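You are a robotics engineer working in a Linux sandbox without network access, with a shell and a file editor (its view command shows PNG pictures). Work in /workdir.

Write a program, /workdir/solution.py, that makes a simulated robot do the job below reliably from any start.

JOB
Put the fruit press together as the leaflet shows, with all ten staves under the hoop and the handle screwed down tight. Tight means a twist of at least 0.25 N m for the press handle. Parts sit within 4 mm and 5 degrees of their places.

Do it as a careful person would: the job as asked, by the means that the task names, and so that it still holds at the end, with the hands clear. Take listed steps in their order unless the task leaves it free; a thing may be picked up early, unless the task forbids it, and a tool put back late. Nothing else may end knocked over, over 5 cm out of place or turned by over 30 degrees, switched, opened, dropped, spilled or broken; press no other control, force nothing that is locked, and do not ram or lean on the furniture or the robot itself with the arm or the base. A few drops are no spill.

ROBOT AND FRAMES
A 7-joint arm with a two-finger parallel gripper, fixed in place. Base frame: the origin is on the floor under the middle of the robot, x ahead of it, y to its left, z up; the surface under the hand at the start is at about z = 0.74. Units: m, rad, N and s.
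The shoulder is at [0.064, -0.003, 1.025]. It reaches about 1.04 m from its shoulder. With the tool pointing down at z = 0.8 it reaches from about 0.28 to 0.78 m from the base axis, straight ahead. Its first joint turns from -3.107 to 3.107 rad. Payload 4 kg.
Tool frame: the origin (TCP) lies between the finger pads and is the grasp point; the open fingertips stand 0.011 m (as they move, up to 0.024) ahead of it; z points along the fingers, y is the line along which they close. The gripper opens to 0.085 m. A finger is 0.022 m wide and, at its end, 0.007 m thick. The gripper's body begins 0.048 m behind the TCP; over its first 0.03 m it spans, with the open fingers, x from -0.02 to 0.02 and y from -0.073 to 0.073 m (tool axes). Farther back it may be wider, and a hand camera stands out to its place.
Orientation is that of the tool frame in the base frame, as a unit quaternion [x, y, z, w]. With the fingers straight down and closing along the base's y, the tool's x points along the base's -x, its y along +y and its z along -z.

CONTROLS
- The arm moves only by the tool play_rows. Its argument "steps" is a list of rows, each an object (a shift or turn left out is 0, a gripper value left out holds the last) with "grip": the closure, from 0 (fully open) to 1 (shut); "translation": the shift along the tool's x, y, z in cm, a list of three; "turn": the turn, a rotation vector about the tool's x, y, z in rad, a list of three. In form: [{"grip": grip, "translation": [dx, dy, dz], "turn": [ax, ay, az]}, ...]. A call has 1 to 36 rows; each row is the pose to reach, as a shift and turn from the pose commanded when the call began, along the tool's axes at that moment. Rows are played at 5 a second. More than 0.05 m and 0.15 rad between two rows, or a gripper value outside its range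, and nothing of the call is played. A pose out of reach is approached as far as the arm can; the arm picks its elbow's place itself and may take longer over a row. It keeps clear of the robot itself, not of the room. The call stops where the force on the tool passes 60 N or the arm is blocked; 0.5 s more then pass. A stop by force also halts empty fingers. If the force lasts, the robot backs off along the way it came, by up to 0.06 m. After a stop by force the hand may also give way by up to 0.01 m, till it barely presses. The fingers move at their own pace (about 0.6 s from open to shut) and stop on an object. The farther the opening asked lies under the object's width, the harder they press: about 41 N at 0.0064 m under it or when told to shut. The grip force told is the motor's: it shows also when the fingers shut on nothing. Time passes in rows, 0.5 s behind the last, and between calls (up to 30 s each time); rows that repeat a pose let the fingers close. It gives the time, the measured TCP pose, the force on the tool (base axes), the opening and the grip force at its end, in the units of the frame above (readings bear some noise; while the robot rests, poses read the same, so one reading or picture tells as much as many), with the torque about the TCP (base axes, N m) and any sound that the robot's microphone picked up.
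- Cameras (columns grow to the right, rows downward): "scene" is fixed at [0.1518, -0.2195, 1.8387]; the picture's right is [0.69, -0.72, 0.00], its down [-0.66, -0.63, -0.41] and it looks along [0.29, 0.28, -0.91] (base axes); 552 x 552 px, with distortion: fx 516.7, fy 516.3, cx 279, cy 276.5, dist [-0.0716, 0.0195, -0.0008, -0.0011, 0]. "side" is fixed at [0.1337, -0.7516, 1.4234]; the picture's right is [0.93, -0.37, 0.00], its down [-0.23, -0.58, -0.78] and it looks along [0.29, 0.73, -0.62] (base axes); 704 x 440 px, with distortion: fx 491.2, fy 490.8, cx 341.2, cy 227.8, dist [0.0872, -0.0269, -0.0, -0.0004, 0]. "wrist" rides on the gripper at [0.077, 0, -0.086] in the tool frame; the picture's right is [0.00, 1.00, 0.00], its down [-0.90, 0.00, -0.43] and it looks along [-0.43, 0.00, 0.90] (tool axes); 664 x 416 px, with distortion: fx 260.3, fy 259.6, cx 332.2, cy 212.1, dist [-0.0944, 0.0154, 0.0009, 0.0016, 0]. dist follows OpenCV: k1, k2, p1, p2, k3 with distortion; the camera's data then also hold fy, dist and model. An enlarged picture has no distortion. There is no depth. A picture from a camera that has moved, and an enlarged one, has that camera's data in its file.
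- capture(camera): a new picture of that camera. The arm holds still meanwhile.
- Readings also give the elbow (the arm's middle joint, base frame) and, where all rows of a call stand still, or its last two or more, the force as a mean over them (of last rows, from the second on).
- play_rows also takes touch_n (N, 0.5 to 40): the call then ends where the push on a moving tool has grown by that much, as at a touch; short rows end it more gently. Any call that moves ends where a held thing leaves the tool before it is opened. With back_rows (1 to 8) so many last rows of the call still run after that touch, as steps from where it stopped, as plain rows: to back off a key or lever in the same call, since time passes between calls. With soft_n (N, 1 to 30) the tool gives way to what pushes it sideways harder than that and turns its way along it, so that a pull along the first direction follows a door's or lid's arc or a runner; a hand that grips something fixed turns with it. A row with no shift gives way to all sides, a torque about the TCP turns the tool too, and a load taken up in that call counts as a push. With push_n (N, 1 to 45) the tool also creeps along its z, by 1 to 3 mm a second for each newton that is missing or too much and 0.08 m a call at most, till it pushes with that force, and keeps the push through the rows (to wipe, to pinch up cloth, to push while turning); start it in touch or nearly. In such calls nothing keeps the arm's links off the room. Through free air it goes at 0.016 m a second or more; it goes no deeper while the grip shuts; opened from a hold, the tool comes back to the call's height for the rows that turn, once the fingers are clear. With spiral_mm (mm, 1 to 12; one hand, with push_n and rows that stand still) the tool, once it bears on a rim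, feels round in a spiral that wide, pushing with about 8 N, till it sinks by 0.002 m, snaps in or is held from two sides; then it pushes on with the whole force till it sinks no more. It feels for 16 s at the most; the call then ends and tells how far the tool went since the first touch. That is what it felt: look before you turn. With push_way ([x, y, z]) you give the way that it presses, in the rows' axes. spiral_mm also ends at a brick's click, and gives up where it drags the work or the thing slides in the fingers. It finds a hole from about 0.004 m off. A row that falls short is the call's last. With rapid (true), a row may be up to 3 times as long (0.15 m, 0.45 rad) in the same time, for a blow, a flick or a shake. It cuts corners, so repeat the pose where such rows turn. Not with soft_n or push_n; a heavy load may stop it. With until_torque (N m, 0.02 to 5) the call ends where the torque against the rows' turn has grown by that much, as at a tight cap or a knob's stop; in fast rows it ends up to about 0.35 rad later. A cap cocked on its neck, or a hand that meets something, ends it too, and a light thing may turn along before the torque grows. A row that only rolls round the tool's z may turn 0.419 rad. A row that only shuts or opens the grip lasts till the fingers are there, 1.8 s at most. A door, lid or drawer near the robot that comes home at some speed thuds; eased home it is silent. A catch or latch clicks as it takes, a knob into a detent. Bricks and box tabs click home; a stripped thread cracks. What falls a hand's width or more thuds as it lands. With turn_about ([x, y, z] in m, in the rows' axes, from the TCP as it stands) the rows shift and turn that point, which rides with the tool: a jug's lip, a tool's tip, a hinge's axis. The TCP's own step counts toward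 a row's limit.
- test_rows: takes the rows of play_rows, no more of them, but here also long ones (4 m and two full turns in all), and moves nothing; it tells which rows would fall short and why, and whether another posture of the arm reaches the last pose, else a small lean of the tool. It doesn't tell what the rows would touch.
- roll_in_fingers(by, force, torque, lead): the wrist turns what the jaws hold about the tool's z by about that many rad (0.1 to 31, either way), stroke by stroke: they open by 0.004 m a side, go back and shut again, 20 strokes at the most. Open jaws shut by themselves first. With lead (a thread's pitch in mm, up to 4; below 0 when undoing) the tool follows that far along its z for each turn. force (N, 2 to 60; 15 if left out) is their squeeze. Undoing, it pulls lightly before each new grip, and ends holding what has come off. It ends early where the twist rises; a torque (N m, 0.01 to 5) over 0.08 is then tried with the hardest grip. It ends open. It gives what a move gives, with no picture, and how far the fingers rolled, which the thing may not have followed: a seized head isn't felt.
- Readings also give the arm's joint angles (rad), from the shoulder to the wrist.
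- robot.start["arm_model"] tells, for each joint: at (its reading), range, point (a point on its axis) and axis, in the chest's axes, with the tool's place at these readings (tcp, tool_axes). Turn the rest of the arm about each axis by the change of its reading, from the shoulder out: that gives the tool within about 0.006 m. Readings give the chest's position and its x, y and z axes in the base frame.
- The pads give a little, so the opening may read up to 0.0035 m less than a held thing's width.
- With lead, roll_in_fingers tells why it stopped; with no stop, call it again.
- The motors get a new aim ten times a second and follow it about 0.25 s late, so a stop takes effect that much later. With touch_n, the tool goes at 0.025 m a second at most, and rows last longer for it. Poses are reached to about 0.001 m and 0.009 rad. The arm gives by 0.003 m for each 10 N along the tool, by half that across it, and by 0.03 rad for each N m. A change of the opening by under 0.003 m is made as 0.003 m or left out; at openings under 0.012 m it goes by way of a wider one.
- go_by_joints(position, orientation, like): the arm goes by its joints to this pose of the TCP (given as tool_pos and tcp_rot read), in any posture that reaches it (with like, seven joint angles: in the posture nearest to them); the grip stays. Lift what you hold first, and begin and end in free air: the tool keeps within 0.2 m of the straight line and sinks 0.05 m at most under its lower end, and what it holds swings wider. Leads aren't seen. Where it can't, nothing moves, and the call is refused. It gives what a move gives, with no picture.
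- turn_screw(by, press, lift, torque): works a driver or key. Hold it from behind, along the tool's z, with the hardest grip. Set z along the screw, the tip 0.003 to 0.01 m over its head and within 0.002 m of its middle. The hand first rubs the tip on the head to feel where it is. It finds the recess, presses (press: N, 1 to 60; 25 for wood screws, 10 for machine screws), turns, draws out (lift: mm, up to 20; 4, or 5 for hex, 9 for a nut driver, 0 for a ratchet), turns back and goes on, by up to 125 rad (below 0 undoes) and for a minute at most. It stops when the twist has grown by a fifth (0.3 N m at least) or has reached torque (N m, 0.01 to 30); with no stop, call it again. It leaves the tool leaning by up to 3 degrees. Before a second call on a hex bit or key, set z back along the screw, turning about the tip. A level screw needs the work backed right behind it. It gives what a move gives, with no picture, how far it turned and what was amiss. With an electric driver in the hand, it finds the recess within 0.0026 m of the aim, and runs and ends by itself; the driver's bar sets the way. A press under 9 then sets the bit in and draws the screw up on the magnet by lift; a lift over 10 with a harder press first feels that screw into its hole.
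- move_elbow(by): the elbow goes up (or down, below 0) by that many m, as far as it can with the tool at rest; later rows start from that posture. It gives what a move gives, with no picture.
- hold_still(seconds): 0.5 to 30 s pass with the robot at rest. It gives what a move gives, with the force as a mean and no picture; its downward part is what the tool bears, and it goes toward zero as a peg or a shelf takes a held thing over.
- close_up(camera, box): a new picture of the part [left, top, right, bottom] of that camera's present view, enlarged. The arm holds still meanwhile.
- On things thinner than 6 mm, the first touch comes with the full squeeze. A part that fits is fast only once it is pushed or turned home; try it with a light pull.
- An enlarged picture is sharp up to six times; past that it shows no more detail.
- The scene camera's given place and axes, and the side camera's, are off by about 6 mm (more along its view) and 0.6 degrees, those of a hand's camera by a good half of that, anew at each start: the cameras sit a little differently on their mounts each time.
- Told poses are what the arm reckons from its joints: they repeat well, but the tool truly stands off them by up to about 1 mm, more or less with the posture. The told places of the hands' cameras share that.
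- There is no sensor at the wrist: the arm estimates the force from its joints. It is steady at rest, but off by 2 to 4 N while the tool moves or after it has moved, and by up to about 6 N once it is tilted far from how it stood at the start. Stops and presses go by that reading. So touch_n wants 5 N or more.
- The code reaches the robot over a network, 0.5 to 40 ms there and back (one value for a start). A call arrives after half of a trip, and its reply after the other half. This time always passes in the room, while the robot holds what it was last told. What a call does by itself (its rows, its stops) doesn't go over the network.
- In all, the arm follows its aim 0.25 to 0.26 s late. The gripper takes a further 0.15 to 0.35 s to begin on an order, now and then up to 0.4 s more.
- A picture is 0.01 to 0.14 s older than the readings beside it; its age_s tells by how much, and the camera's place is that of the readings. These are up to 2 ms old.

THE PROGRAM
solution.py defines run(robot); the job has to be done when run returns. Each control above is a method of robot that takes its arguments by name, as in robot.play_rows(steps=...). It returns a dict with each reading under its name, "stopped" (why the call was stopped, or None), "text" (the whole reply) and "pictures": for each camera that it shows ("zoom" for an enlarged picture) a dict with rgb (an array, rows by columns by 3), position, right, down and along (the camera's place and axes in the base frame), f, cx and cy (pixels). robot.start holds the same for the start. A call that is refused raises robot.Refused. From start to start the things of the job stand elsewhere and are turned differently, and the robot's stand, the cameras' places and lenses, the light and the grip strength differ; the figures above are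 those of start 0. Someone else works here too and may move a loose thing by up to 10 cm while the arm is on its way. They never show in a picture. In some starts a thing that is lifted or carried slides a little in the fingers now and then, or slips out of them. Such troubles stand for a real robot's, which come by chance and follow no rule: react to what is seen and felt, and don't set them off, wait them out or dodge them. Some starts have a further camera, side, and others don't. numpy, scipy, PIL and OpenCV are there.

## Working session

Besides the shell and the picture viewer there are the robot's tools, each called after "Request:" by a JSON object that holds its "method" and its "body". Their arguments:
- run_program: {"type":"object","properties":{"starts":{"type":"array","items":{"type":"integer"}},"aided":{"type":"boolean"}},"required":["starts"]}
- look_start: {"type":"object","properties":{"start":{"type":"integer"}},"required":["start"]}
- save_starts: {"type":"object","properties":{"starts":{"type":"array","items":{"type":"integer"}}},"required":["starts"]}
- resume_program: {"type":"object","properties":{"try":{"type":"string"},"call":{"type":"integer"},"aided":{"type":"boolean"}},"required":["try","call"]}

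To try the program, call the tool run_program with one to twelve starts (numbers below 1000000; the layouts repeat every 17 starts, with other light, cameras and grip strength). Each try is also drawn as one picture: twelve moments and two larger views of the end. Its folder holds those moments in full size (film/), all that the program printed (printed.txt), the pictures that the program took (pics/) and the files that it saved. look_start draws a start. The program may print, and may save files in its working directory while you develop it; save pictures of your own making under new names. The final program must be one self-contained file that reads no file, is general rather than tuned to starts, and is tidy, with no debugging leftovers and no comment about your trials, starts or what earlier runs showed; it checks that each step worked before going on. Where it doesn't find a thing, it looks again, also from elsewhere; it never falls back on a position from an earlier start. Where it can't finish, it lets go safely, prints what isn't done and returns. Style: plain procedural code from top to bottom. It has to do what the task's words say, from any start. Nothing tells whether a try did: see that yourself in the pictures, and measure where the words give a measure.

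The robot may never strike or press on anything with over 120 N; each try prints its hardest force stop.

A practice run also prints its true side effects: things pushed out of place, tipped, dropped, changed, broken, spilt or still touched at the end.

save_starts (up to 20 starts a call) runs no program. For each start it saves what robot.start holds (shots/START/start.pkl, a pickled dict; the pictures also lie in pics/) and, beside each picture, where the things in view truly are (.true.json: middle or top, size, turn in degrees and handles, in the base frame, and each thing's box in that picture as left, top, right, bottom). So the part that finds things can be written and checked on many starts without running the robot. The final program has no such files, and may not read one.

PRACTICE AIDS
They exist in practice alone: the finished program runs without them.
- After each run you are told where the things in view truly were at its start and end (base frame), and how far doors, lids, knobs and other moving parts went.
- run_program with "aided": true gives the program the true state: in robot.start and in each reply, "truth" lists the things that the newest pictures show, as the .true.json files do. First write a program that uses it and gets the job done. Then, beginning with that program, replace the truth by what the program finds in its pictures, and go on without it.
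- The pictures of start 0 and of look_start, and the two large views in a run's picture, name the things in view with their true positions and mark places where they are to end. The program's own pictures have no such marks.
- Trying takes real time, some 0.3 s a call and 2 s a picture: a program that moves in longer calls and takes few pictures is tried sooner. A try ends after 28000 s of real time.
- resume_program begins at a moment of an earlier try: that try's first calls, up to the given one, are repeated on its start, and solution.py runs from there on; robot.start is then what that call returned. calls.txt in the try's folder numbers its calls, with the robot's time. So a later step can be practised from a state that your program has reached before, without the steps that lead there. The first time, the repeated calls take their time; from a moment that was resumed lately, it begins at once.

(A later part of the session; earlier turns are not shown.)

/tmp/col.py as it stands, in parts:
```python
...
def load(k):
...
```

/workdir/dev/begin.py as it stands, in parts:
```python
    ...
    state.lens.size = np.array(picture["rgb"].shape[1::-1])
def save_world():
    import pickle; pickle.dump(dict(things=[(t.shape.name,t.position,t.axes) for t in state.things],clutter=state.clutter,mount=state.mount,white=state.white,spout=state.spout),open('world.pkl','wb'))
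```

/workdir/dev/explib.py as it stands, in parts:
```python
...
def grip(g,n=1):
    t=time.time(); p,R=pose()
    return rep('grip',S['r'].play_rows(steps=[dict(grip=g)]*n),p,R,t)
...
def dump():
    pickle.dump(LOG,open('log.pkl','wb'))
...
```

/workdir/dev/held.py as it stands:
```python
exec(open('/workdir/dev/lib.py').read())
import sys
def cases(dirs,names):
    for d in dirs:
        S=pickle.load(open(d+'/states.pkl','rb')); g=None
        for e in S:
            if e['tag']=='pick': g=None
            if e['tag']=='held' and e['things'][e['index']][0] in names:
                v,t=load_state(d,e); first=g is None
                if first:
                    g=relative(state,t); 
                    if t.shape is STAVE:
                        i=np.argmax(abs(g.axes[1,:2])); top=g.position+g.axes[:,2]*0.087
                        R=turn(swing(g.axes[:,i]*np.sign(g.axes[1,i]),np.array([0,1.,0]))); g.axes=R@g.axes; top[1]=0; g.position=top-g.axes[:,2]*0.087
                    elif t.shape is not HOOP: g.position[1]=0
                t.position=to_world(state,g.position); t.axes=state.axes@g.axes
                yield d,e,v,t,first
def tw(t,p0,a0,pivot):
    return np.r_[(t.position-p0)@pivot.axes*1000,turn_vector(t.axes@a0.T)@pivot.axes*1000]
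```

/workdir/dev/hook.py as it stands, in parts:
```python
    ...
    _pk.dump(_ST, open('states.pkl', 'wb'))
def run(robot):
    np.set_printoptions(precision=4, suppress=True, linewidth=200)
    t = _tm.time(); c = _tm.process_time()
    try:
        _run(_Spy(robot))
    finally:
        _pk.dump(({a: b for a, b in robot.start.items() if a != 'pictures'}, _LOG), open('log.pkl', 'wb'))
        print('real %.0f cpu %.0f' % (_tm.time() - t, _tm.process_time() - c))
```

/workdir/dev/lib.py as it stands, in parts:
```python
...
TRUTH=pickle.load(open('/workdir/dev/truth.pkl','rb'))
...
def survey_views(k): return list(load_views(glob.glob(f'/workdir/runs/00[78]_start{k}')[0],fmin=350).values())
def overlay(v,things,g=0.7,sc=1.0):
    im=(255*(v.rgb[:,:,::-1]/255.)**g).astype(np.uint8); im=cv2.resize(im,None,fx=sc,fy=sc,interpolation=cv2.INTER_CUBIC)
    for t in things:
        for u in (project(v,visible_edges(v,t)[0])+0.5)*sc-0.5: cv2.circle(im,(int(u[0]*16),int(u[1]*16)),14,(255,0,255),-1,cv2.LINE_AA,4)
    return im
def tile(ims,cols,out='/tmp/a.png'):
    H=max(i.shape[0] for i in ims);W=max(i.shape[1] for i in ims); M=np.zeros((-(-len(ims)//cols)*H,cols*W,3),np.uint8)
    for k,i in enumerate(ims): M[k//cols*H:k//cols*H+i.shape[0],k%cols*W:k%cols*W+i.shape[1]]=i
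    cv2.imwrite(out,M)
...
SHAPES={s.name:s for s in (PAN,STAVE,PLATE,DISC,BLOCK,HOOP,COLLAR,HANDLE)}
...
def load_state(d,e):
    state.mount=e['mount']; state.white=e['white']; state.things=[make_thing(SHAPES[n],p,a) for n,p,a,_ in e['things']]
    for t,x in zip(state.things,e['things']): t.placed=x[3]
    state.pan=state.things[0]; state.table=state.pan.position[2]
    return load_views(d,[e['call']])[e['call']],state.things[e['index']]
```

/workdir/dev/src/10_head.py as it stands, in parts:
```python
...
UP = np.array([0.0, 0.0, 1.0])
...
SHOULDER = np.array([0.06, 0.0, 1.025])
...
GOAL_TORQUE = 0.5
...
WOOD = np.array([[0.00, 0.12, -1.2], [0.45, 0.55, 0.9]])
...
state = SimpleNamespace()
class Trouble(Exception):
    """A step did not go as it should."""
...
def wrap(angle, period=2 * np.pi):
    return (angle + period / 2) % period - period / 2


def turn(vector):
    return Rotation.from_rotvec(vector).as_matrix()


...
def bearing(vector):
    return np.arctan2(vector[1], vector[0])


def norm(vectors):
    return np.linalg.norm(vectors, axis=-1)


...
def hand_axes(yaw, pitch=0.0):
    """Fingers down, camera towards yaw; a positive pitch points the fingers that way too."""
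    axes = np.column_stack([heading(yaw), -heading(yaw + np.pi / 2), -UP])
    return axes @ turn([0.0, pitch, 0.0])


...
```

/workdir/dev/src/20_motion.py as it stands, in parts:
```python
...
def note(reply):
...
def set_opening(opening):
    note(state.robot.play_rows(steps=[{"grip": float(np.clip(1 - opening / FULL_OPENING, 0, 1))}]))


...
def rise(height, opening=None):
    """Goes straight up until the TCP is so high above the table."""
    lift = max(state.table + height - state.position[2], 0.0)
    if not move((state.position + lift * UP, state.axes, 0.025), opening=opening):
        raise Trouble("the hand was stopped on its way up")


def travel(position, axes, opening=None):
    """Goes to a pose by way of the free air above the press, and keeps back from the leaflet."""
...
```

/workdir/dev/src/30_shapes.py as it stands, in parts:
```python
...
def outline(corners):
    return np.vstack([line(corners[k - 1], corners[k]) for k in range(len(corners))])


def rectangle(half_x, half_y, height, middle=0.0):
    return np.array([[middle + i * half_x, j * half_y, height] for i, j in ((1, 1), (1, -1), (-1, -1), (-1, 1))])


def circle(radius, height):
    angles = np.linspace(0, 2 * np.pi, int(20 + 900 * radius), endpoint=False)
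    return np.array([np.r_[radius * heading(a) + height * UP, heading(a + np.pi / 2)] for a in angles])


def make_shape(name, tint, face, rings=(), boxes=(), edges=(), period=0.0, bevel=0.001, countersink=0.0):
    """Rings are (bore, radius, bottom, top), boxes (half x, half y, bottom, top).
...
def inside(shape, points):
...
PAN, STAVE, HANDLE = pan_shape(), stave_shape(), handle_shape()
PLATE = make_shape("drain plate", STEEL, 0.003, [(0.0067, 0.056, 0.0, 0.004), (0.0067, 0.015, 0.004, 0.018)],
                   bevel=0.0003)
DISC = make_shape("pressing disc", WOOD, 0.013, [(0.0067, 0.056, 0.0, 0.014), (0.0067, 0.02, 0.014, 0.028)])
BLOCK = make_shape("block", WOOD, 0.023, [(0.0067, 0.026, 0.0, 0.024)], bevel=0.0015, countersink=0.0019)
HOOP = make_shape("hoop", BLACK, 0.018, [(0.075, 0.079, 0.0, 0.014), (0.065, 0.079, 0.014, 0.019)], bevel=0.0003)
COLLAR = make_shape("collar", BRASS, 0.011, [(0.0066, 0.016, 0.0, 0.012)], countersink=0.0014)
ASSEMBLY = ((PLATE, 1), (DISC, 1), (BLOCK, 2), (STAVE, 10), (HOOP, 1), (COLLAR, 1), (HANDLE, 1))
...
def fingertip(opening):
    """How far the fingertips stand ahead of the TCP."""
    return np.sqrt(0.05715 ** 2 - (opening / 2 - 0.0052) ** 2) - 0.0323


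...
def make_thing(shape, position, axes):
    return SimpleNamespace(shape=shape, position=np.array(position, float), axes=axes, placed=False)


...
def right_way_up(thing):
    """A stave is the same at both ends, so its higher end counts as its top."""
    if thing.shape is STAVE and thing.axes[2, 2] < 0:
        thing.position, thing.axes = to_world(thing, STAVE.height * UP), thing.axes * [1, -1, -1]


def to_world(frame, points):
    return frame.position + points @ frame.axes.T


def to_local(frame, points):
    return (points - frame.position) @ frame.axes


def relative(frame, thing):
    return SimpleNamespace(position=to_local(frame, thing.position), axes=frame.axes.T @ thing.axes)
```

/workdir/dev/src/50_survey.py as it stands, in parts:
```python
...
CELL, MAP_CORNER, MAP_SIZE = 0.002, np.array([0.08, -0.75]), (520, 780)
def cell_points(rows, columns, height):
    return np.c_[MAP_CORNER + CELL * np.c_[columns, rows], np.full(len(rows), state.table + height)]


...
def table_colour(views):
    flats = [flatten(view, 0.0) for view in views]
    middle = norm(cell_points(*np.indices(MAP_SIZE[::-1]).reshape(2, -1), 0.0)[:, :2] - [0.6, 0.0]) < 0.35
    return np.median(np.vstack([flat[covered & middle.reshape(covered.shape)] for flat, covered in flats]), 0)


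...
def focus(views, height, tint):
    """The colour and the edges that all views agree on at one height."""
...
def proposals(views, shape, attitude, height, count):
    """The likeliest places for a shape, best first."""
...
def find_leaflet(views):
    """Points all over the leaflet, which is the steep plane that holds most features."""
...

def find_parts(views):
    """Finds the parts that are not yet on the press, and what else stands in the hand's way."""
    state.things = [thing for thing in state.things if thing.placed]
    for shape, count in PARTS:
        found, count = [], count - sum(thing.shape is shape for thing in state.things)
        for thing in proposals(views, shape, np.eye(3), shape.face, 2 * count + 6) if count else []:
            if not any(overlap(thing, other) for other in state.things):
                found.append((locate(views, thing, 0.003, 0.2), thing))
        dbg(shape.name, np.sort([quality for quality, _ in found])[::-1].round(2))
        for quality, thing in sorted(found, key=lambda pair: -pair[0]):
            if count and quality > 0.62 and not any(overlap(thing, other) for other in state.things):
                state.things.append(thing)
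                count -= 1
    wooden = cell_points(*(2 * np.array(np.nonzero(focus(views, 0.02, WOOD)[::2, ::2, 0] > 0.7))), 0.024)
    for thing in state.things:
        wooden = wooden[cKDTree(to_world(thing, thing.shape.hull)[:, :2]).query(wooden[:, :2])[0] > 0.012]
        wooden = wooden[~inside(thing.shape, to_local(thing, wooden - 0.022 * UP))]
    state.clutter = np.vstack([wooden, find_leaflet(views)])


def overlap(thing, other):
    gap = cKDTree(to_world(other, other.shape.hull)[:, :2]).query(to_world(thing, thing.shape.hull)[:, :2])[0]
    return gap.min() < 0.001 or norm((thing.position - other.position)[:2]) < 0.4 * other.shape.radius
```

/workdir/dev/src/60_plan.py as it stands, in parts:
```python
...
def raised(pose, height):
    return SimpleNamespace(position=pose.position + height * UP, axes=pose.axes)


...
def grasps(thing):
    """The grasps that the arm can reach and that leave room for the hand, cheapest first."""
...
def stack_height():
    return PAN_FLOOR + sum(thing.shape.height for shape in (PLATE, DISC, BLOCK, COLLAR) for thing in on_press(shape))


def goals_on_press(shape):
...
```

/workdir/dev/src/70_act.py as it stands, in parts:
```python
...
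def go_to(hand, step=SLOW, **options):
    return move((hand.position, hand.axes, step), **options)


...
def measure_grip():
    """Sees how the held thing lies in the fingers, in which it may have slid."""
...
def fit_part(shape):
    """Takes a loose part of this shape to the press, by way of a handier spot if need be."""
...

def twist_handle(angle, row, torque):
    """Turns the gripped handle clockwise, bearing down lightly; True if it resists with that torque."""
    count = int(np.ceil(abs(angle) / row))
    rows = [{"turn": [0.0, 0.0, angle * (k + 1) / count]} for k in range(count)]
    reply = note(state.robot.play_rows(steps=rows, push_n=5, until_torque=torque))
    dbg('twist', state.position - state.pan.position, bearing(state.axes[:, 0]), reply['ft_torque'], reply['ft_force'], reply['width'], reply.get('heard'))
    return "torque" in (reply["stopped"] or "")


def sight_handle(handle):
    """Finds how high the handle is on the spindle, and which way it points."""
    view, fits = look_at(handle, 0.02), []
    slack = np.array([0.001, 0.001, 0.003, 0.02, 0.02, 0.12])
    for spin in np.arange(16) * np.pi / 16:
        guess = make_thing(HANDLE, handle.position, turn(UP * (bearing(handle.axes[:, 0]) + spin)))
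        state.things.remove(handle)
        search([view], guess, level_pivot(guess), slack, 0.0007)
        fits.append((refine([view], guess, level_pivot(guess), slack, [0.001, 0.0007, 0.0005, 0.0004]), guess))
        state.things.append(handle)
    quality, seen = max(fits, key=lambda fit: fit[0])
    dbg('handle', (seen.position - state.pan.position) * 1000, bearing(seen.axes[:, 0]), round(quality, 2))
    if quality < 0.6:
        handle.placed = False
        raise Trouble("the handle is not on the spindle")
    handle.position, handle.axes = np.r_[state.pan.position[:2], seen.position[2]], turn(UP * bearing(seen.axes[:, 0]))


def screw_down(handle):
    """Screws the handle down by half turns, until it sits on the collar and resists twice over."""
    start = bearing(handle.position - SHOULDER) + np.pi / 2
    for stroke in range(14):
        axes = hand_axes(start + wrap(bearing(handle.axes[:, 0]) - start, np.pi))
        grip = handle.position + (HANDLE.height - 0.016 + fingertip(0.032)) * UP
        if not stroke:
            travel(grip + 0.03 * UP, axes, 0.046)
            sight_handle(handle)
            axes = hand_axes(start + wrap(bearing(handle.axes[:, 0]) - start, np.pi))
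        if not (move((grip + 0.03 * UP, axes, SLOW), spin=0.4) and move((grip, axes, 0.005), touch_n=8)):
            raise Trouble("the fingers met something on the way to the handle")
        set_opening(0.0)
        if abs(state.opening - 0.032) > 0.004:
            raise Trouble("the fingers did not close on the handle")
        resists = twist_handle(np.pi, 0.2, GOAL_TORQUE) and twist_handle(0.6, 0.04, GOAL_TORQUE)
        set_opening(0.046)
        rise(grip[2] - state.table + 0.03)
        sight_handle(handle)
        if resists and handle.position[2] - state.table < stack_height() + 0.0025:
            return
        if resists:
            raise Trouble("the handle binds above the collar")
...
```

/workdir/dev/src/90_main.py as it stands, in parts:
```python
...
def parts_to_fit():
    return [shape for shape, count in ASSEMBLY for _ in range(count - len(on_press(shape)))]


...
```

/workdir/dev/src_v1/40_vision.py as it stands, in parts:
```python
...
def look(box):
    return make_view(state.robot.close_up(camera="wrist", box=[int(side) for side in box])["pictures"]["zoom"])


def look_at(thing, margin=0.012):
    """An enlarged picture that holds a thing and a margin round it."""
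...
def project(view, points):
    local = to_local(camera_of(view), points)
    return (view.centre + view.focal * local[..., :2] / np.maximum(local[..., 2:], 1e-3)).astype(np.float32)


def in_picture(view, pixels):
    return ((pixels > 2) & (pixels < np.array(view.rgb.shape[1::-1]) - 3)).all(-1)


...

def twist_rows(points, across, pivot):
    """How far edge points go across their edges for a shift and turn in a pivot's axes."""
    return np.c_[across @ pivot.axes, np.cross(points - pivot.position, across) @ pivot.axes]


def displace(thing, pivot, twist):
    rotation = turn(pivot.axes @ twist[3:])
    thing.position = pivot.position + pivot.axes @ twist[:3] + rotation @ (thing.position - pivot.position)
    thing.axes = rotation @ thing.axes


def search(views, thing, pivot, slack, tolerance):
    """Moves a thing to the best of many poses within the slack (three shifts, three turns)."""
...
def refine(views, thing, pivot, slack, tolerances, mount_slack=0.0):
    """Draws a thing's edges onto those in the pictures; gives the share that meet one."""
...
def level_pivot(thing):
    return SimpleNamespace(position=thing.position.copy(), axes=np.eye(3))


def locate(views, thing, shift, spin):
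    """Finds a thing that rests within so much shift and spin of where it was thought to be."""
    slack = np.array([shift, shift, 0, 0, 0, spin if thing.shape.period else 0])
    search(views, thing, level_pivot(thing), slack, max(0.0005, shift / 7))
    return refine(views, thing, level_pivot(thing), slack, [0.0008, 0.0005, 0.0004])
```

```bash
cd /workdir/dev && python3 - <<'EOF'
f='src/40_vision.py'; s=open(f).read()
s=s.rstrip()+'''


def is_at(views, thing, goal):
    """Supposes a thing to be at a place, and tells whether the pictures bear that out."""
    thing.position, thing.axes = goal.position, goal.axes
    slack = np.array([0.002, 0.002, 0.002, 0.02, 0.02, 0.13 if thing.shape is HANDLE else 0.02])
    search(views, thing, level_pivot(thing), slack, 0.0007)
    quality = refine(views, thing, level_pivot(thing), slack, [0.001, 0.0007, 0.0005, 0.0004])
    miss, thing.position = norm(thing.position - goal.position), goal.position
    dbg('is_at', thing.shape.name, round(quality, 2), round(miss * 1000, 1))
    thing.axes = goal.axes
    return quality > 0.7 and miss < 0.005


'''
open(f,'w').write(s)
f='src/50_survey.py'; s=open(f).read()
a=s.index('def find_parts'); b=s.index('def overlap')
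s=s[:a]+'''def find_standing(views, shape):
    """Finds the loose parts of a shape that stand on the table."""
    found = []
    for thing in proposals(views, shape, np.eye(3), shape.face, 2 * unseen(shape) + 6):
        if not any(overlap(thing, other) for other in state.things):
            found.append((locate(views, thing, 0.003, 0.2), thing))
    dbg(shape.name, np.sort([quality for quality, _ in found])[::-1].round(2))
    for quality, thing in sorted(found, key=lambda pair: -pair[0]):
        if unseen(shape) and quality > 0.62 and not any(overlap(thing, other) for other in state.things):
            state.things.append(thing)


def find_arrived(views, shape):
    """Finds a part that has dropped into its place by itself."""
    for goal in goals_on_press(shape)[:12 if shape.period else 1]:
        thing = make_thing(shape, goal.position, goal.axes)
        if is_at(views, thing, goal):
            thing.placed = True
            state.things.append(thing)
            return


def unseen(shape):
    return dict((each.name, count) for each, count in ASSEMBLY)[shape.name] - sum(
        thing.shape is shape for thing in state.things)


def find_parts(views):
    """Finds the parts that are not yet on the press, and what else stands in the hand's way."""
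    state.things = [thing for thing in state.things if thing.placed]
    for shape in (HOOP, DISC, PLATE, HANDLE, BLOCK, COLLAR, STAVE):
        if unseen(shape):
            find_standing(views, shape)
    if parts_to_fit() and unseen(parts_to_fit()[0]):
        find_arrived(views, parts_to_fit()[0])
    if not state.spread:
        state.spread = Delaunay(np.vstack([to_world(thing, thing.shape.hull)[:, :2] for thing in state.things]))
    wooden = cell_points(*(2 * np.array(np.nonzero(focus(views, 0.02, WOOD)[::2, ::2, 0] > 0.7))), 0.024)
    for thing in state.things:
        wooden = wooden[cKDTree(to_world(thing, thing.shape.hull)[:, :2]).query(wooden[:, :2])[0] > 0.012]
        wooden = wooden[~inside(thing.shape, to_local(thing, wooden - 0.022 * UP))]
    spout = state.pan.position + outline(rectangle(0.016, 0.013, 0.056, 0.11))[:, :3] @ turn(UP * state.spout).T
    state.clutter = np.vstack([wooden, spout, find_leaflet(views)])


'''+s[b:]
open(f,'w').write(s)
f='src/70_act.py'; s=open(f).read()
s=s.replace("        handle.placed = False\n        raise Trouble(\"the handle is not on the spindle\")","        raise Trouble(\"the handle is not to be seen on the spindle\")")
a=s.index('def sight_handle')
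s=s[:a]+'''def sight_handle(handle):
    """Finds how high the handle is on the spindle, and which way it points."""
    view, place, fits = look_at(handle, 0.03), handle.position, []
    slack = np.array([0.001, 0.001, 0.003, 0.02, 0.02, 0.12])
    for yaw in np.arange(16) * np.pi / 16:
        handle.position, handle.axes = place, turn(UP * yaw)
        search([view], handle, level_pivot(handle), slack, 0.0007)
        quality = refine([view], handle, level_pivot(handle), slack, [0.001, 0.0007, 0.0005, 0.0004])
        fits.append((quality, handle.position[2], bearing(handle.axes[:, 0])))
    quality, height, yaw = max(fits)
    dbg('handle', round((height - state.table) * 1000, 1), round(yaw, 3), round(quality, 2))
    handle.position, handle.axes = np.r_[place[:2], height if quality > 0.6 else place[2]], turn(UP * yaw)
    if quality <= 0.6:
        raise Trouble("the handle is not to be seen on the spindle")


def grip_on_handle(handle, way):
    """The hand's pose on the handle's hub from which the wrist has half a turn left that way."""
    start = bearing(handle.position - SHOULDER) + way * np.pi / 2
    return SimpleNamespace(position=handle.position + (HANDLE.height - 0.016 + fingertip(0.032)) * UP,
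                           axes=hand_axes(start + wrap(bearing(handle.axes[:, 0]) - start, np.pi)))


def half_turn(handle, way):
    """Turns the handle by half a turn, clockwise for way 1; True if it resists twice over."""
    hand = grip_on_handle(handle, way)
    if not (go_to(raised(hand, 0.03), spin=0.4) and go_to(hand, 0.005, touch_n=8)):
        raise Trouble("the fingers met something on the way to the handle")
    set_opening(0.0)
    if abs(state.opening - 0.032) > 0.004:
        raise Trouble("the fingers did not close on the handle")
    resists = twist(way * np.pi, 0.2) and twist(way * 0.6, 0.04)
    set_opening(HUB_OPENING)
    rise(hand.position[2] - state.table + 0.03)
    sight_handle(handle)
    return resists


def screw_down(handle):
    """Screws the handle down until it is tight on the collar; where it binds higher up, backs it off once."""
    hover = raised(grip_on_handle(handle, 1), 0.03)
    travel(hover.position, hover.axes, HUB_OPENING)
    sight_handle(handle)
    for backed_off in (False, True):
        if backed_off:
            half_turn(handle, -1)
            half_turn(handle, -1)
        if not any(half_turn(handle, 1) for _ in range(14)):
            raise Trouble("the handle turns without getting tight")
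        if handle.position[2] - state.table < stack_height() + 0.0025:
            return
    raise Trouble("the handle binds above the collar")


'''
s=s.replace('''def twist_handle(angle, row, torque):
    """Turns the gripped handle clockwise, bearing down lightly; True if it resists with that torque."""''','''HUB_OPENING = 0.046


def twist(angle, row):
    """Turns the gripped handle, bearing down lightly; True if it resists with the goal torque."""''').replace("until_torque=torque","until_torque=GOAL_TORQUE")
open(f,'w').write(s)
f='src/40_vision.py'; s=open(f).read()
s=s.replace("def displace(thing, pivot, twist):\n    rotation = turn(pivot.axes @ twist[3:])\n    thing.position = pivot.position + pivot.axes @ twist[:3]","def displace(thing, pivot, motion):\n    rotation = turn(pivot.axes @ motion[3:])\n    thing.position = pivot.position + pivot.axes @ motion[:3]").replace("twist_rows","motion_rows").replace("twists","motions")
open(f,'w').write(s)
s=open('hook.py').read()
s=s.replace("def run(robot):","""def save_world():
    _pk.dump(dict(things=[(t.shape.name,t.position,t.axes,t.placed) for t in state.things],clutter=state.clutter,mount=state.mount,white=state.white,spout=state.spout,spread=state.spread.points[np.unique(state.spread.convex_hull)]),open('world_%d.pkl'%len(_LOG),'wb'))
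    return 'world saved'
def dbg_look():
    look([0,0,664,416])
def run(robot):""")
open('hook.py','w').write(s)
EOF
cat > /tmp/t13.py <<'EOF'
exec(open('/workdir/dev/held.py').read())
import collections
R=collections.defaultdict(list)
def dbg(*a): R[a[1]].append(a[2:])
for d in sorted(glob.glob('/workdir/runs/011_*')):
    for e in pickle.load(open(d+'/states.pkl','rb')):
        if e['tag']=='after':
            v,t=load_state(d,e); is_at([v],t,SimpleNamespace(position=t.position,axes=t.axes))
for k,v in R.items(): print(k,sorted((float(a),float(b)) for a,b in v)[:8],'max miss',max(b for a,b in v))
R.clear()
for d in sorted(glob.glob('/workdir/runs/011_*')):
    for e in pickle.load(open(d+'/states.pkl','rb')):
        if e['tag']=='pick':
            v,t=load_state(d,e); p=t.position; q=locate([v],t,0.005,0.1); R[t.shape.name].append((round(float(q),2),round(float(norm(t.position-p))*1000,1)))
for k,v in R.items(): print(k,sorted(v)[:8],'max miss',max(b for a,b in v))
EOF
python3 /tmp/t13.py
```

```text
drain plate [(0.89, 1.0), (0.95, 0.9), (0.96, 1.2), (0.98, 0.4), (0.98, 0.6), (0.99, 1.0)] max miss 1.2
pressing disc [(0.9, 3.3), (0.92, 2.3), (0.92, 2.9), (0.92, 3.1), (0.95, 2.6)] max miss 3.3
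block [(0.9, 1.8), (0.94, 2.9), (0.96, 1.3), (0.97, 1.2), (0.97, 2.0), (0.98, 2.1), (0.98, 2.6), (0.99, 0.9)] max miss 2.9
stave [(0.47, 2.4), (0.68, 3.0), (0.9, 2.7), (0.91, 2.7), (0.92, 2.1), (0.93, 1.4), (0.93, 2.2), (0.93, 2.2)] max miss 3.5
hoop [(0.57, 3.4), (0.9, 1.1), (0.93, 1.0)] max miss 3.4
collar [(1.0, 1.3), (1.0, 1.7), (1.0, 1.8)] max miss 1.8
drain plate [(0.94, 0.7), (0.96, 0.4), (0.97, 0.4), (0.97, 0.5), (0.98, 0.8), (0.99, 0.4)] max miss 0.8
pressing disc [(0.16, 5.0), (0.82, 1.2), (0.83, 1.6), (0.84, 0.6), (0.86, 0.7), (0.88, 0.4)] max miss 5.0
block [(0.95, 0.3), (0.96, 0.6), (0.96, 1.0), (0.96, 1.7), (0.97, 0.3), (0.97, 0.5), (0.98, 0.8), (0.98, 0.9)] max miss 1.7
stave [(0.92, 0.7), (0.92, 1.0), (0.93, 0.6), (0.94, 0.1), (0.95, 0.3), (0.95, 0.5), (0.95, 1.0), (0.96, 1.0)] max miss 1.6
hoop [(0.84, 2.1), (0.87, 0.6), (0.9, 0.6)] max miss 2.1
collar [(0.12, 4.7), (0.99, 2.0), (1.0, 0.4), (1.0, 0.6)] max miss 4.7
```

```bash
cd /workdir/dev && sed -i 's/return quality > 0.7 and miss < 0.005/return quality > 0.78 and miss < 0.005/' src/40_vision.py && cat > /tmp/t14.py <<'EOF'
exec(open('/workdir/dev/held.py').read())
C=[]
for d in sorted(glob.glob('/workdir/runs/011_*')):
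    for e in pickle.load(open(d+'/states.pkl','rb')):
        if e['tag'] in('after','pick') and e['things'][e['index']][0]=='pressing disc' and e['call']!=56: C.append((d,e))
ims=[]
for d,e in C[:4]:
    v,t=load_state(d,e); locate([v],t,0.002,0); ims.append(overlay(v,[t]))
tile(ims,2)
for fl,r,b in ((0.014,0.056,0.001),(0.015,0.056,0.001),(0.016,0.056,0.001),(0.016,0.056,0.0015),(0.014,0.0565,0.001),(0.014,0.057,0.001),(0.014,0.056,0.0003),(0.014,0.056,0.002)):
    Q=[];Z=[]
    for d,e in C:
        v,t=load_state(d,e); t.shape=make_shape("pressing disc", WOOD, 0.013, [(0.0067, r, 0.0, fl), (0.0067, 0.02, fl, 0.028)],bevel=b); z=t.position[2]
        locate([v],t,0.002,0); Q.append(refine([v],t,level_pivot(t),np.array([.001,.001,.002,0,0,0]),[0.0008,0.0005,0.0004,0.0003,0.0003])); Z.append(t.position[2]-z)
    print(fl,r,b,np.mean(Q).round(3),(np.array(Z)*1000).round(1))
EOF
python3 /tmp/t14.py
```

```text
0.014 0.056 0.001 0.842 [1.3 2.9 2.9 3.4 0.6 0.7 2.6 2.3]
0.015 0.056 0.001 0.898 [2.1 2.1 2.  2.4 0.6 2.3 1.8 1.4]
0.016 0.056 0.001 0.901 [ 1.2  1.1  1.1  1.4 -0.2  1.4  0.9  0.6]
0.016 0.056 0.0015 0.898 [1.7 1.6 1.6 1.9 0.2 1.9 1.4 1. ]
0.014 0.0565 0.001 0.88 [ 1.1  1.5  1.4  1.7 -0.3  1.6  1.2  0.7]
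0.014 0.057 0.001 0.859 [ 0.5 -0.1 -0.1  0.1 -1.4  0.1 -0.3 -0.9]
0.014 0.056 0.0003 0.852 [1.7 2.3 2.3 2.6 0.3 2.  2.1 1.7]
0.014 0.056 0.002 0.813 [1.5 3.  1.9 2.5 1.  2.8 2.8 2.6]
```

View /tmp/a.png

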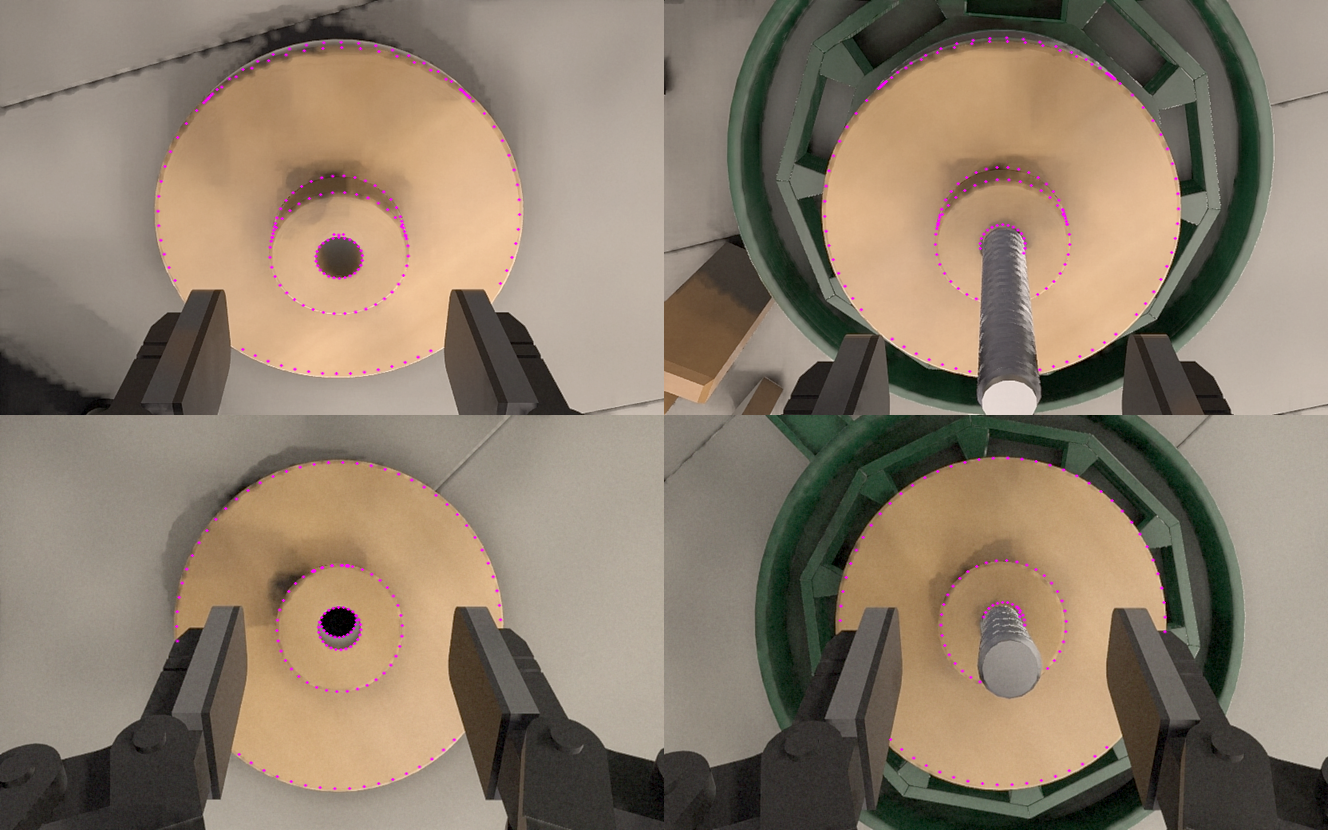

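```bash
cd /workdir/dev && sed -i 's/WOOD, 0.013, \[(0.0067, 0.056, 0.0, 0.014), (0.0067, 0.02, 0.014, 0.028)\]/WOOD, 0.015, [(0.0067, 0.056, 0.0, 0.016), (0.0067, 0.02, 0.016, 0.028)]/' src/30_shapes.py && cat > /tmp/t15.py <<'EOF'
exec(open('/workdir/dev/held.py').read())
out=[]
def dbg(*a): out.append(a)
t0=time.time(); n=0
for d,e,v,t,first in cases(sorted(glob.glob('/workdir/runs/011_*')),SHAPES):
    look_at=lambda *a:v
    state.held=t; state.width=state.opening
    if first: state.grip=relative(state,t); g0=state.grip
    note(state.reply); q=measure_grip(); n+=1
    mv=(state.grip.position-g0.position)*1000
    if not first and (norm(mv-last)>1.0 or norm(mv)>2.2 or q<0.8): print(d[-7:],e['call'],t.shape.name,last.round(1),mv.round(1),out[-2][3],out[-1][3])
    last=mv
print((time.time()-t0)/n)
EOF
python3 /tmp/t15.py
cat > /tmp/t9.py <<'EOF'
exec(open('/workdir/dev/lib.py').read())
import sys
state.chance=np.random.default_rng(0); state.variety=0
def pick(thing,grasp): state.T=thing
def put(goal,gap):
    t=state.T; t.position,t.axes,t.placed=goal.position,goal.axes,goal.on_press; right_way_up(t)
def dbg(*a):
    if a[0]=='plan': log.append('%s%s %.1f/%.1f g%d'%(a[1][:2],'' if isinstance(a[2],str) else '>TABLE',a[5],a[6],a[8]*1000))
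for k in map(int,sys.argv[1:]):
    V=survey_views(k); state.things=[]; state.mount=np.zeros(6); state.table=0.74; state.spread=None
    state.white=table_colour(V); pan=proposals(V,PAN,np.eye(3),PAN.face,1)[0]; locate(V,pan,0.005,0.1)
    refine(V,pan,level_pivot(pan),np.array([0.004,0.004,0.004,0,0,0.03]),np.geomspace(0.005,0.0005,16),0.004)
    pan.placed,state.pan,state.things,state.table,state.spout=True,pan,[pan],pan.position[2],0.0
    log=[]; find_parts(V)
    pickle.dump(dict(things=[(t.shape.name,t.position,t.axes) for t in state.things],clutter=state.clutter,mount=state.mount,white=state.white),open('/tmp/w%d.pkl'%k,'wb'))
    t0=time.time()
    try:
        while parts_to_fit(): fit_part(parts_to_fit()[0])
    except Trouble as t: log.append('FAIL '+str(t))
    print(k,round(time.time()-t0),[l for l in log if l[3:]!='0.0/0.0 g0'],flush=True)
EOF
(OMP_NUM_THREADS=1 python3 /tmp/t9.py 0 1 2 3 4 5 6 7 8 > /tmp/o1 2>&1 &  OMP_NUM_THREADS=1 python3 /tmp/t9.py 9 10 11 12 13 14 15 16 > /tmp/o2 2>&1; wait); cat /tmp/o1 /tmp/o2 | tr -d "'"
```

```text
_start0 214 stave [ 0.8  0.1 -0.4] [ 0.3 -0.2  1.2] [1.   0.95 0.91 0.87] [0.93 0.87 0.82 0.78]
start13 99 block [ 1.   1.1 -1.1] [ 1.2  1.3 -1.3] [0.96 0.89 0.88 0.82] [0.93 0.89 0.85 0.81]
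start13 144 stave [ 0.5  1.  -1.1] [ 0.7  1.  -1.5] [0.87 0.89 0.82 0.81] [0.74 0.74 0.59 0.58]
start13 207 stave [ 0.5  0.6 -1.7] [ 1.   1.4 -1.6] [0.83 0.79 0.75 0.71] [0.93 0.88 0.84 0.81]
start24 82 block [-0.7  0.6  4.6] [-0.5  0.3  4.7] [0.59 0.9  0.87 0.85] [0.94 0.9  0.88 0.85]
start24 99 block [-3.4  0.6  4. ] [-3.5  0.1  4.5] [0.94 0.9  0.88 0.83] [0.91 0.88 0.86 0.83]
start24 190 stave [ 0.1 -0.1 -1.3] [ 0.7  1.  -1.4] [0.83 0.8  0.79 0.75] [0.99 0.96 0.92 0.88]
start24 204 stave [ 0.3 -0.1 -1.4] [0.4 0.4 0.8] [0.97 0.95 0.91 0.87] [1.   0.96 0.92 0.88]
start24 292 hoop [-0.6 -0.8 -0.8] [-1.6 -0.4 -1.9] [0.76 0.74 0.7  0.67] [0.58 0.72 0.68 0.65]
start26 203 stave [ 1.   1.5 -0.8] [ 1.   1.7 -1.2] [0.91 0.95 0.91 0.87] [0.98 0.94 0.92 0.86]
start26 233 stave [5.  1.4 2.3] [4.1 1.4 2. ] [0.88 0.91 0.85 0.64] [1.   0.96 0.53 0.42]
start26 279 hoop [ 1.8 -0.6 -0.4] [ 1.7 -0.4 -0.6] [0.72 0.74 0.68 0.64] [0.77 0.71 0.67 0.64]
start27 81 block [ 1.6  1.6 -1.1] [ 1.5  1.5 -0.9] [0.78 0.92 0.88 0.81] [0.96 0.92 0.86 0.82]
start27 127 stave [ 2.4  0.3 -0.9] [ 2.5  0.  -1.3] [0.96 0.94 0.91 0.88] [1.   0.96 0.92 0.88]
start27 172 stave [0.  0.1 3.2] [-0.1  0.2  3.3] [0.77 0.94 0.9  0.86] [0.99 0.93 0.89 0.87]
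start27 188 stave [1.  1.2 1.6] [1.3 1.1 1.8] [0.77 0.93 0.89 0.85] [0.94 0.9  0.89 0.82]
start27 246 stave [-0.3 -1.  -2.8] [-0.8 -0.5 -2.5] [0.89 0.94 0.92 0.88] [0.98 0.94 0.9  0.86]
start27 262 stave [ 1.4 -1.8 -1.7] [ 1.5 -1.6 -1.8] [0.82 0.91 0.87 0.84] [0.94 0.89 0.88 0.84]
start27 277 hoop [ 0.2  0.1 -0.6] [ 0.1  0.1 -0.9] [0.74 0.72 0.66 0.62] [0.75 0.74 0.67 0.64]
0.2397140564457063
Still running in the background as job /tmp/bash_jobs.1000/577cc52e4daa (pid 3813).
```

```bash
cat /tmp/o1 /tmp/o2 | tr -d "'"
```

```text
0 49 [dr 0.5/0.5 g0, pr 0.0/0.0 g20, bl 0.0/0.0 g4, st 0.2/0.2 g0, st 0.2/0.2 g0, ho 0.0/0.0 g2, co 0.1/0.1 g4]
1 34 [dr 0.5/0.5 g0, pr 0.5/0.5 g0, bl 0.0/0.0 g4, bl 0.3/0.3 g0, st 0.1/0.1 g0, st 0.3/0.3 g0, ho 0.0/0.0 g2, co 0.0/0.0 g4]
2 40 [dr 0.5/0.5 g0, pr 0.5/0.5 g0, bl 0.0/0.0 g4, st 0.3/0.3 g0, ho 0.2/0.2 g2, co 0.0/0.0 g4, ha 0.1/0.1 g0]
3 27 [dr 0.5/0.5 g0, pr 0.0/0.0 g20, bl 0.3/0.3 g0, FAIL no block is to be seen where the hand can get at it]
4 39 [dr 0.5/0.5 g0, pr 0.5/0.5 g0, bl 0.1/0.1 g4, bl 0.1/0.1 g0, st 0.1/0.1 g0, st>TABLE 0.3/0.3 g0, ho 0.2/0.2 g2, co 0.0/0.0 g4]
5 36 [dr 0.5/0.5 g0, pr 0.5/0.5 g0, bl 0.0/0.0 g4, bl 0.1/0.1 g0, st 0.1/0.1 g0, st>TABLE 0.3/0.3 g0, ho 0.0/0.0 g2, co 0.1/0.1 g4]
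6 44 [dr 0.5/0.5 g0, pr 0.0/0.0 g20, bl 0.0/0.0 g4, st 0.1/0.1 g0, st>TABLE 0.4/0.4 g0, ho 0.0/0.0 g2, co 0.0/0.0 g4, ha 0.1/0.1 g0]
7 40 [dr 0.5/0.5 g0, pr 0.0/0.0 g20, bl 0.0/0.0 g4, bl 0.3/0.3 g0, st 0.2/0.2 g0, st 0.3/0.3 g0, st>TABLE 0.1/0.1 g0, st>TABLE 0.2/0.2 g0, ho 0.3/0.3 g2, co 0.0/0.0 g4]
8 38 [dr 0.5/0.5 g0, pr 0.5/0.5 g0, bl 0.0/0.0 g4, bl 0.6/0.6 g0, st 0.1/0.1 g0, st 0.1/0.1 g0, st 0.2/0.2 g0, ho 0.0/0.0 g2, co 0.1/0.1 g4]
9 41 [dr 0.5/0.5 g0, pr 0.0/0.0 g20, bl 0.0/0.0 g4, st 0.2/0.2 g0, st 0.2/0.2 g0, st 0.3/0.3 g0, st>TABLE 0.4/0.4 g0, ho 0.0/0.0 g2, co 0.0/0.0 g4]
10 42 [dr 0.5/0.5 g0, pr 0.0/0.0 g20, bl 0.0/0.0 g4, bl 0.2/0.2 g0, st>TABLE 0.2/0.2 g0, ho 0.0/0.0 g2, co 0.0/0.0 g4]
11 34 [dr 0.5/0.5 g0, pr 0.5/0.5 g0, bl 0.0/0.0 g4, st>TABLE 0.1/0.1 g0, ho 0.4/0.4 g4, co 0.2/0.2 g4]
12 36 [dr 0.5/0.5 g0, pr 0.5/0.5 g0, bl 0.0/0.0 g4, bl 0.1/0.1 g0, st 0.1/0.1 g0, st>TABLE 0.1/0.1 g0, ho 0.1/0.1 g2, co 0.0/0.0 g4, ha 0.1/0.1 g0]
13 33 [dr 0.5/0.5 g0, pr 0.5/0.5 g0, bl 0.0/0.0 g4, st 0.1/0.1 g0, st 0.3/0.3 g0, st 0.1/0.1 g0, st 0.1/0.1 g0, ho 0.6/0.6 g4, co 0.0/0.0 g4]
14 45 [dr 0.5/0.5 g0, pr 0.0/0.0 g20, bl 0.0/0.0 g4, bl 0.1/0.1 g0, st 0.2/0.2 g0, ho 0.5/0.5 g4, co 0.3/0.3 g4]
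15 39 [dr 0.5/0.5 g0, pr 0.0/0.0 g20, bl 0.0/0.0 g4, st 0.1/0.1 g0, st>TABLE 0.5/0.5 g0, ho 0.2/0.2 g2, co 0.2/0.2 g4]
16 32 [dr 0.5/0.5 g0, pr 0.5/0.5 g0, bl 0.0/0.0 g4, bl 0.1/0.1 g0, st 0.1/0.1 g0, ho 0.3/0.3 g2, co 0.0/0.0 g4]
```

```bash
cd /workdir/dev && cat >> lib.py <<'EOF'
def topmap(sc=1.0):
    im=np.full((780,520,3),255,np.uint8)
    def px(p): return tuple(((p[:2]-MAP_CORNER)/CELL).astype(int))
    for p in state.clutter: cv2.circle(im,px(p),1,(0,0,255) if p[2]>0.78 else (0,160,255),-1)
    for t in state.things:
        for p in to_world(t,t.shape.hull): cv2.circle(im,px(p),0,(0,0,0),-1)
    return cv2.resize(im[::-1],None,fx=sc,fy=sc)
def load_w(f):
    W=pickle.load(open(f,'rb')); state.mount=W['mount']; state.white=W['white']; state.clutter=W['clutter']; state.spout=W.get('spout',0.0)
    state.things=[make_thing(SHAPES[e[0]],e[1],e[2]) for e in W['things']]; state.pan=state.things[0]; state.table=state.pan.position[2]
    for t,e in zip(state.things,W['things']): t.placed=e[3] if len(e)>3 else t.shape is PAN
    state.spread=Delaunay(W['spread'] if 'spread' in W else np.vstack([to_world(t,t.shape.hull)[:,:2] for t in state.things]))
state.chance=np.random.default_rng(0); state.variety=0
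EOF
cat > /tmp/t16.py <<'EOF'
exec(open('/workdir/dev/lib.py').read())
load_w('/tmp/w3.pkl')
for t in state.things:
    if t.shape is BLOCK: print(t.position,len(grasps(t)))
m=topmap(); V=survey_views(3)
b=[t for t in state.things if t.shape is BLOCK and not grasps(t)][0]
V=[v for v in V if in_picture(v,project(v,b.position))]
tile([m,np.vstack([overlay(v,[b]) for v in V[:2]])],2)
EOF
python3 /tmp/t16.py
```

```text
[0.6576 0.5024 0.738 ] 25Traceback (most recent call last):
  File "/tmp/t16.py", line 6, in <module>
    b=[t for t in state.things if t.shape is BLOCK and not grasps(t)][0]
      ~~~~~~~~~~~~~~~~~~~~~~~~~~~~~~~~~~~~~~~~~~~~~~~~~~~~~~~~~~~~~~~^^^
IndexError: list index out of range
```

View /tmp/a.png

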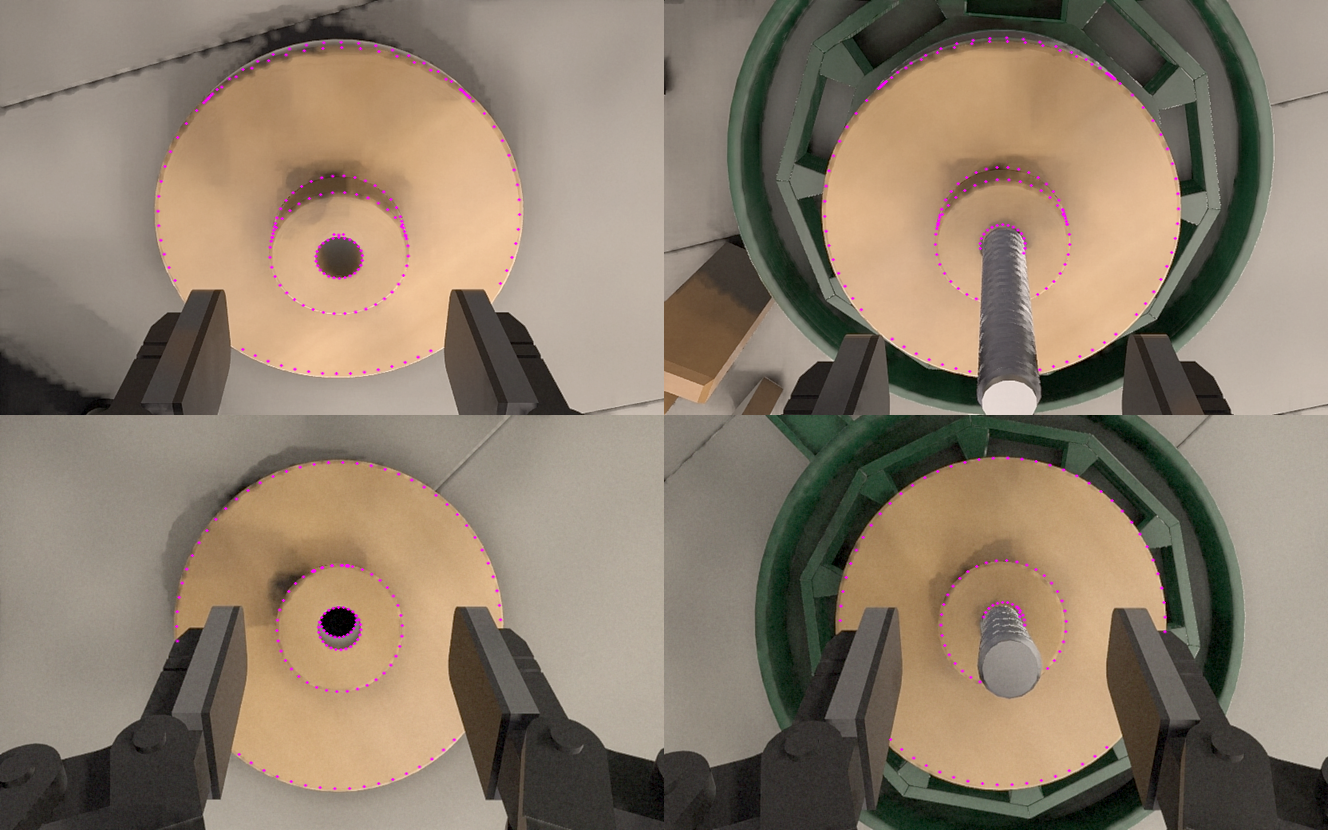

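```bash
cd /workdir/dev && cat > /tmp/t16.py <<'EOF'
exec(open('/workdir/dev/lib.py').read())
load_w('/tmp/w3.pkl')
print([ (e['name'],e.get('middle')) for e in TRUTH[3] if 'block' in e['name']] if isinstance(TRUTH[3],list) else TRUTH[3])
V=survey_views(3); print(state.mount,state.white**2,state.table)
P=proposals(V,BLOCK,np.eye(3),BLOCK.face,10)
for t in P: print(t.position,[o.shape.name for o in state.things if overlap(t,o)],round(locate(V,t,0.003,0.2),2))
EOF
python3 /tmp/t16.py | cut -c1-400
```

```text
[('pressure block', None), ('pressure block', None)]
[-0.0014  0.0004 -0.004  -0.0024 -0.0035 -0.0048] [138.6624 132.9815 122.6759] 0.7379856930402621
[ 0.484 -0.454  0.738] ['pressing disc'] 0.76
[0.656 0.502 0.738] ['block'] 0.77
[0.53  0.552 0.738] [] 0.68
[0.538 0.198 0.738] [] 0.34
[0.628 0.196 0.738] [] 0.37
[0.538 0.184 0.738] [] 0.33
[0.538 0.23  0.738] [] 0.27
[0.538 0.246 0.738] [] 0.34
[0.628 0.212 0.738] [] 0.39
[0.538 0.342 0.738] [] 0.37
```

```bash
cd /workdir/dev && cat > /tmp/t16.py <<'EOF'
exec(open('/workdir/dev/lib.py').read())
load_w('/tmp/w3.pkl')
V=survey_views(3)
t=make_thing(BLOCK,[0.53,0.552,state.table],np.eye(3)); print(locate(V,t,0.003,0.2))
ims=[]
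for v in V:
    u=project(v,t.position)
    if in_picture(v,u):
        im=np.pad(overlay(v,[t],sc=3),((200,200),(200,200),(0,0))); x,y=(u*3).astype(int)+200; ims.append(im[y-170:y+170,x-170:x+170])
tile(ims,4)
print(refine(V,t,level_pivot(t),np.array([.002,.002,.003,0,0,0]),[0.001,0.0008,0.0005,0.0004]),t.position)
EOF
python3 /tmp/t16.py | cut -c1-400
```

```text
0.6816143497757847
0.6876404494382022 [0.5308 0.5507 0.7393]
```

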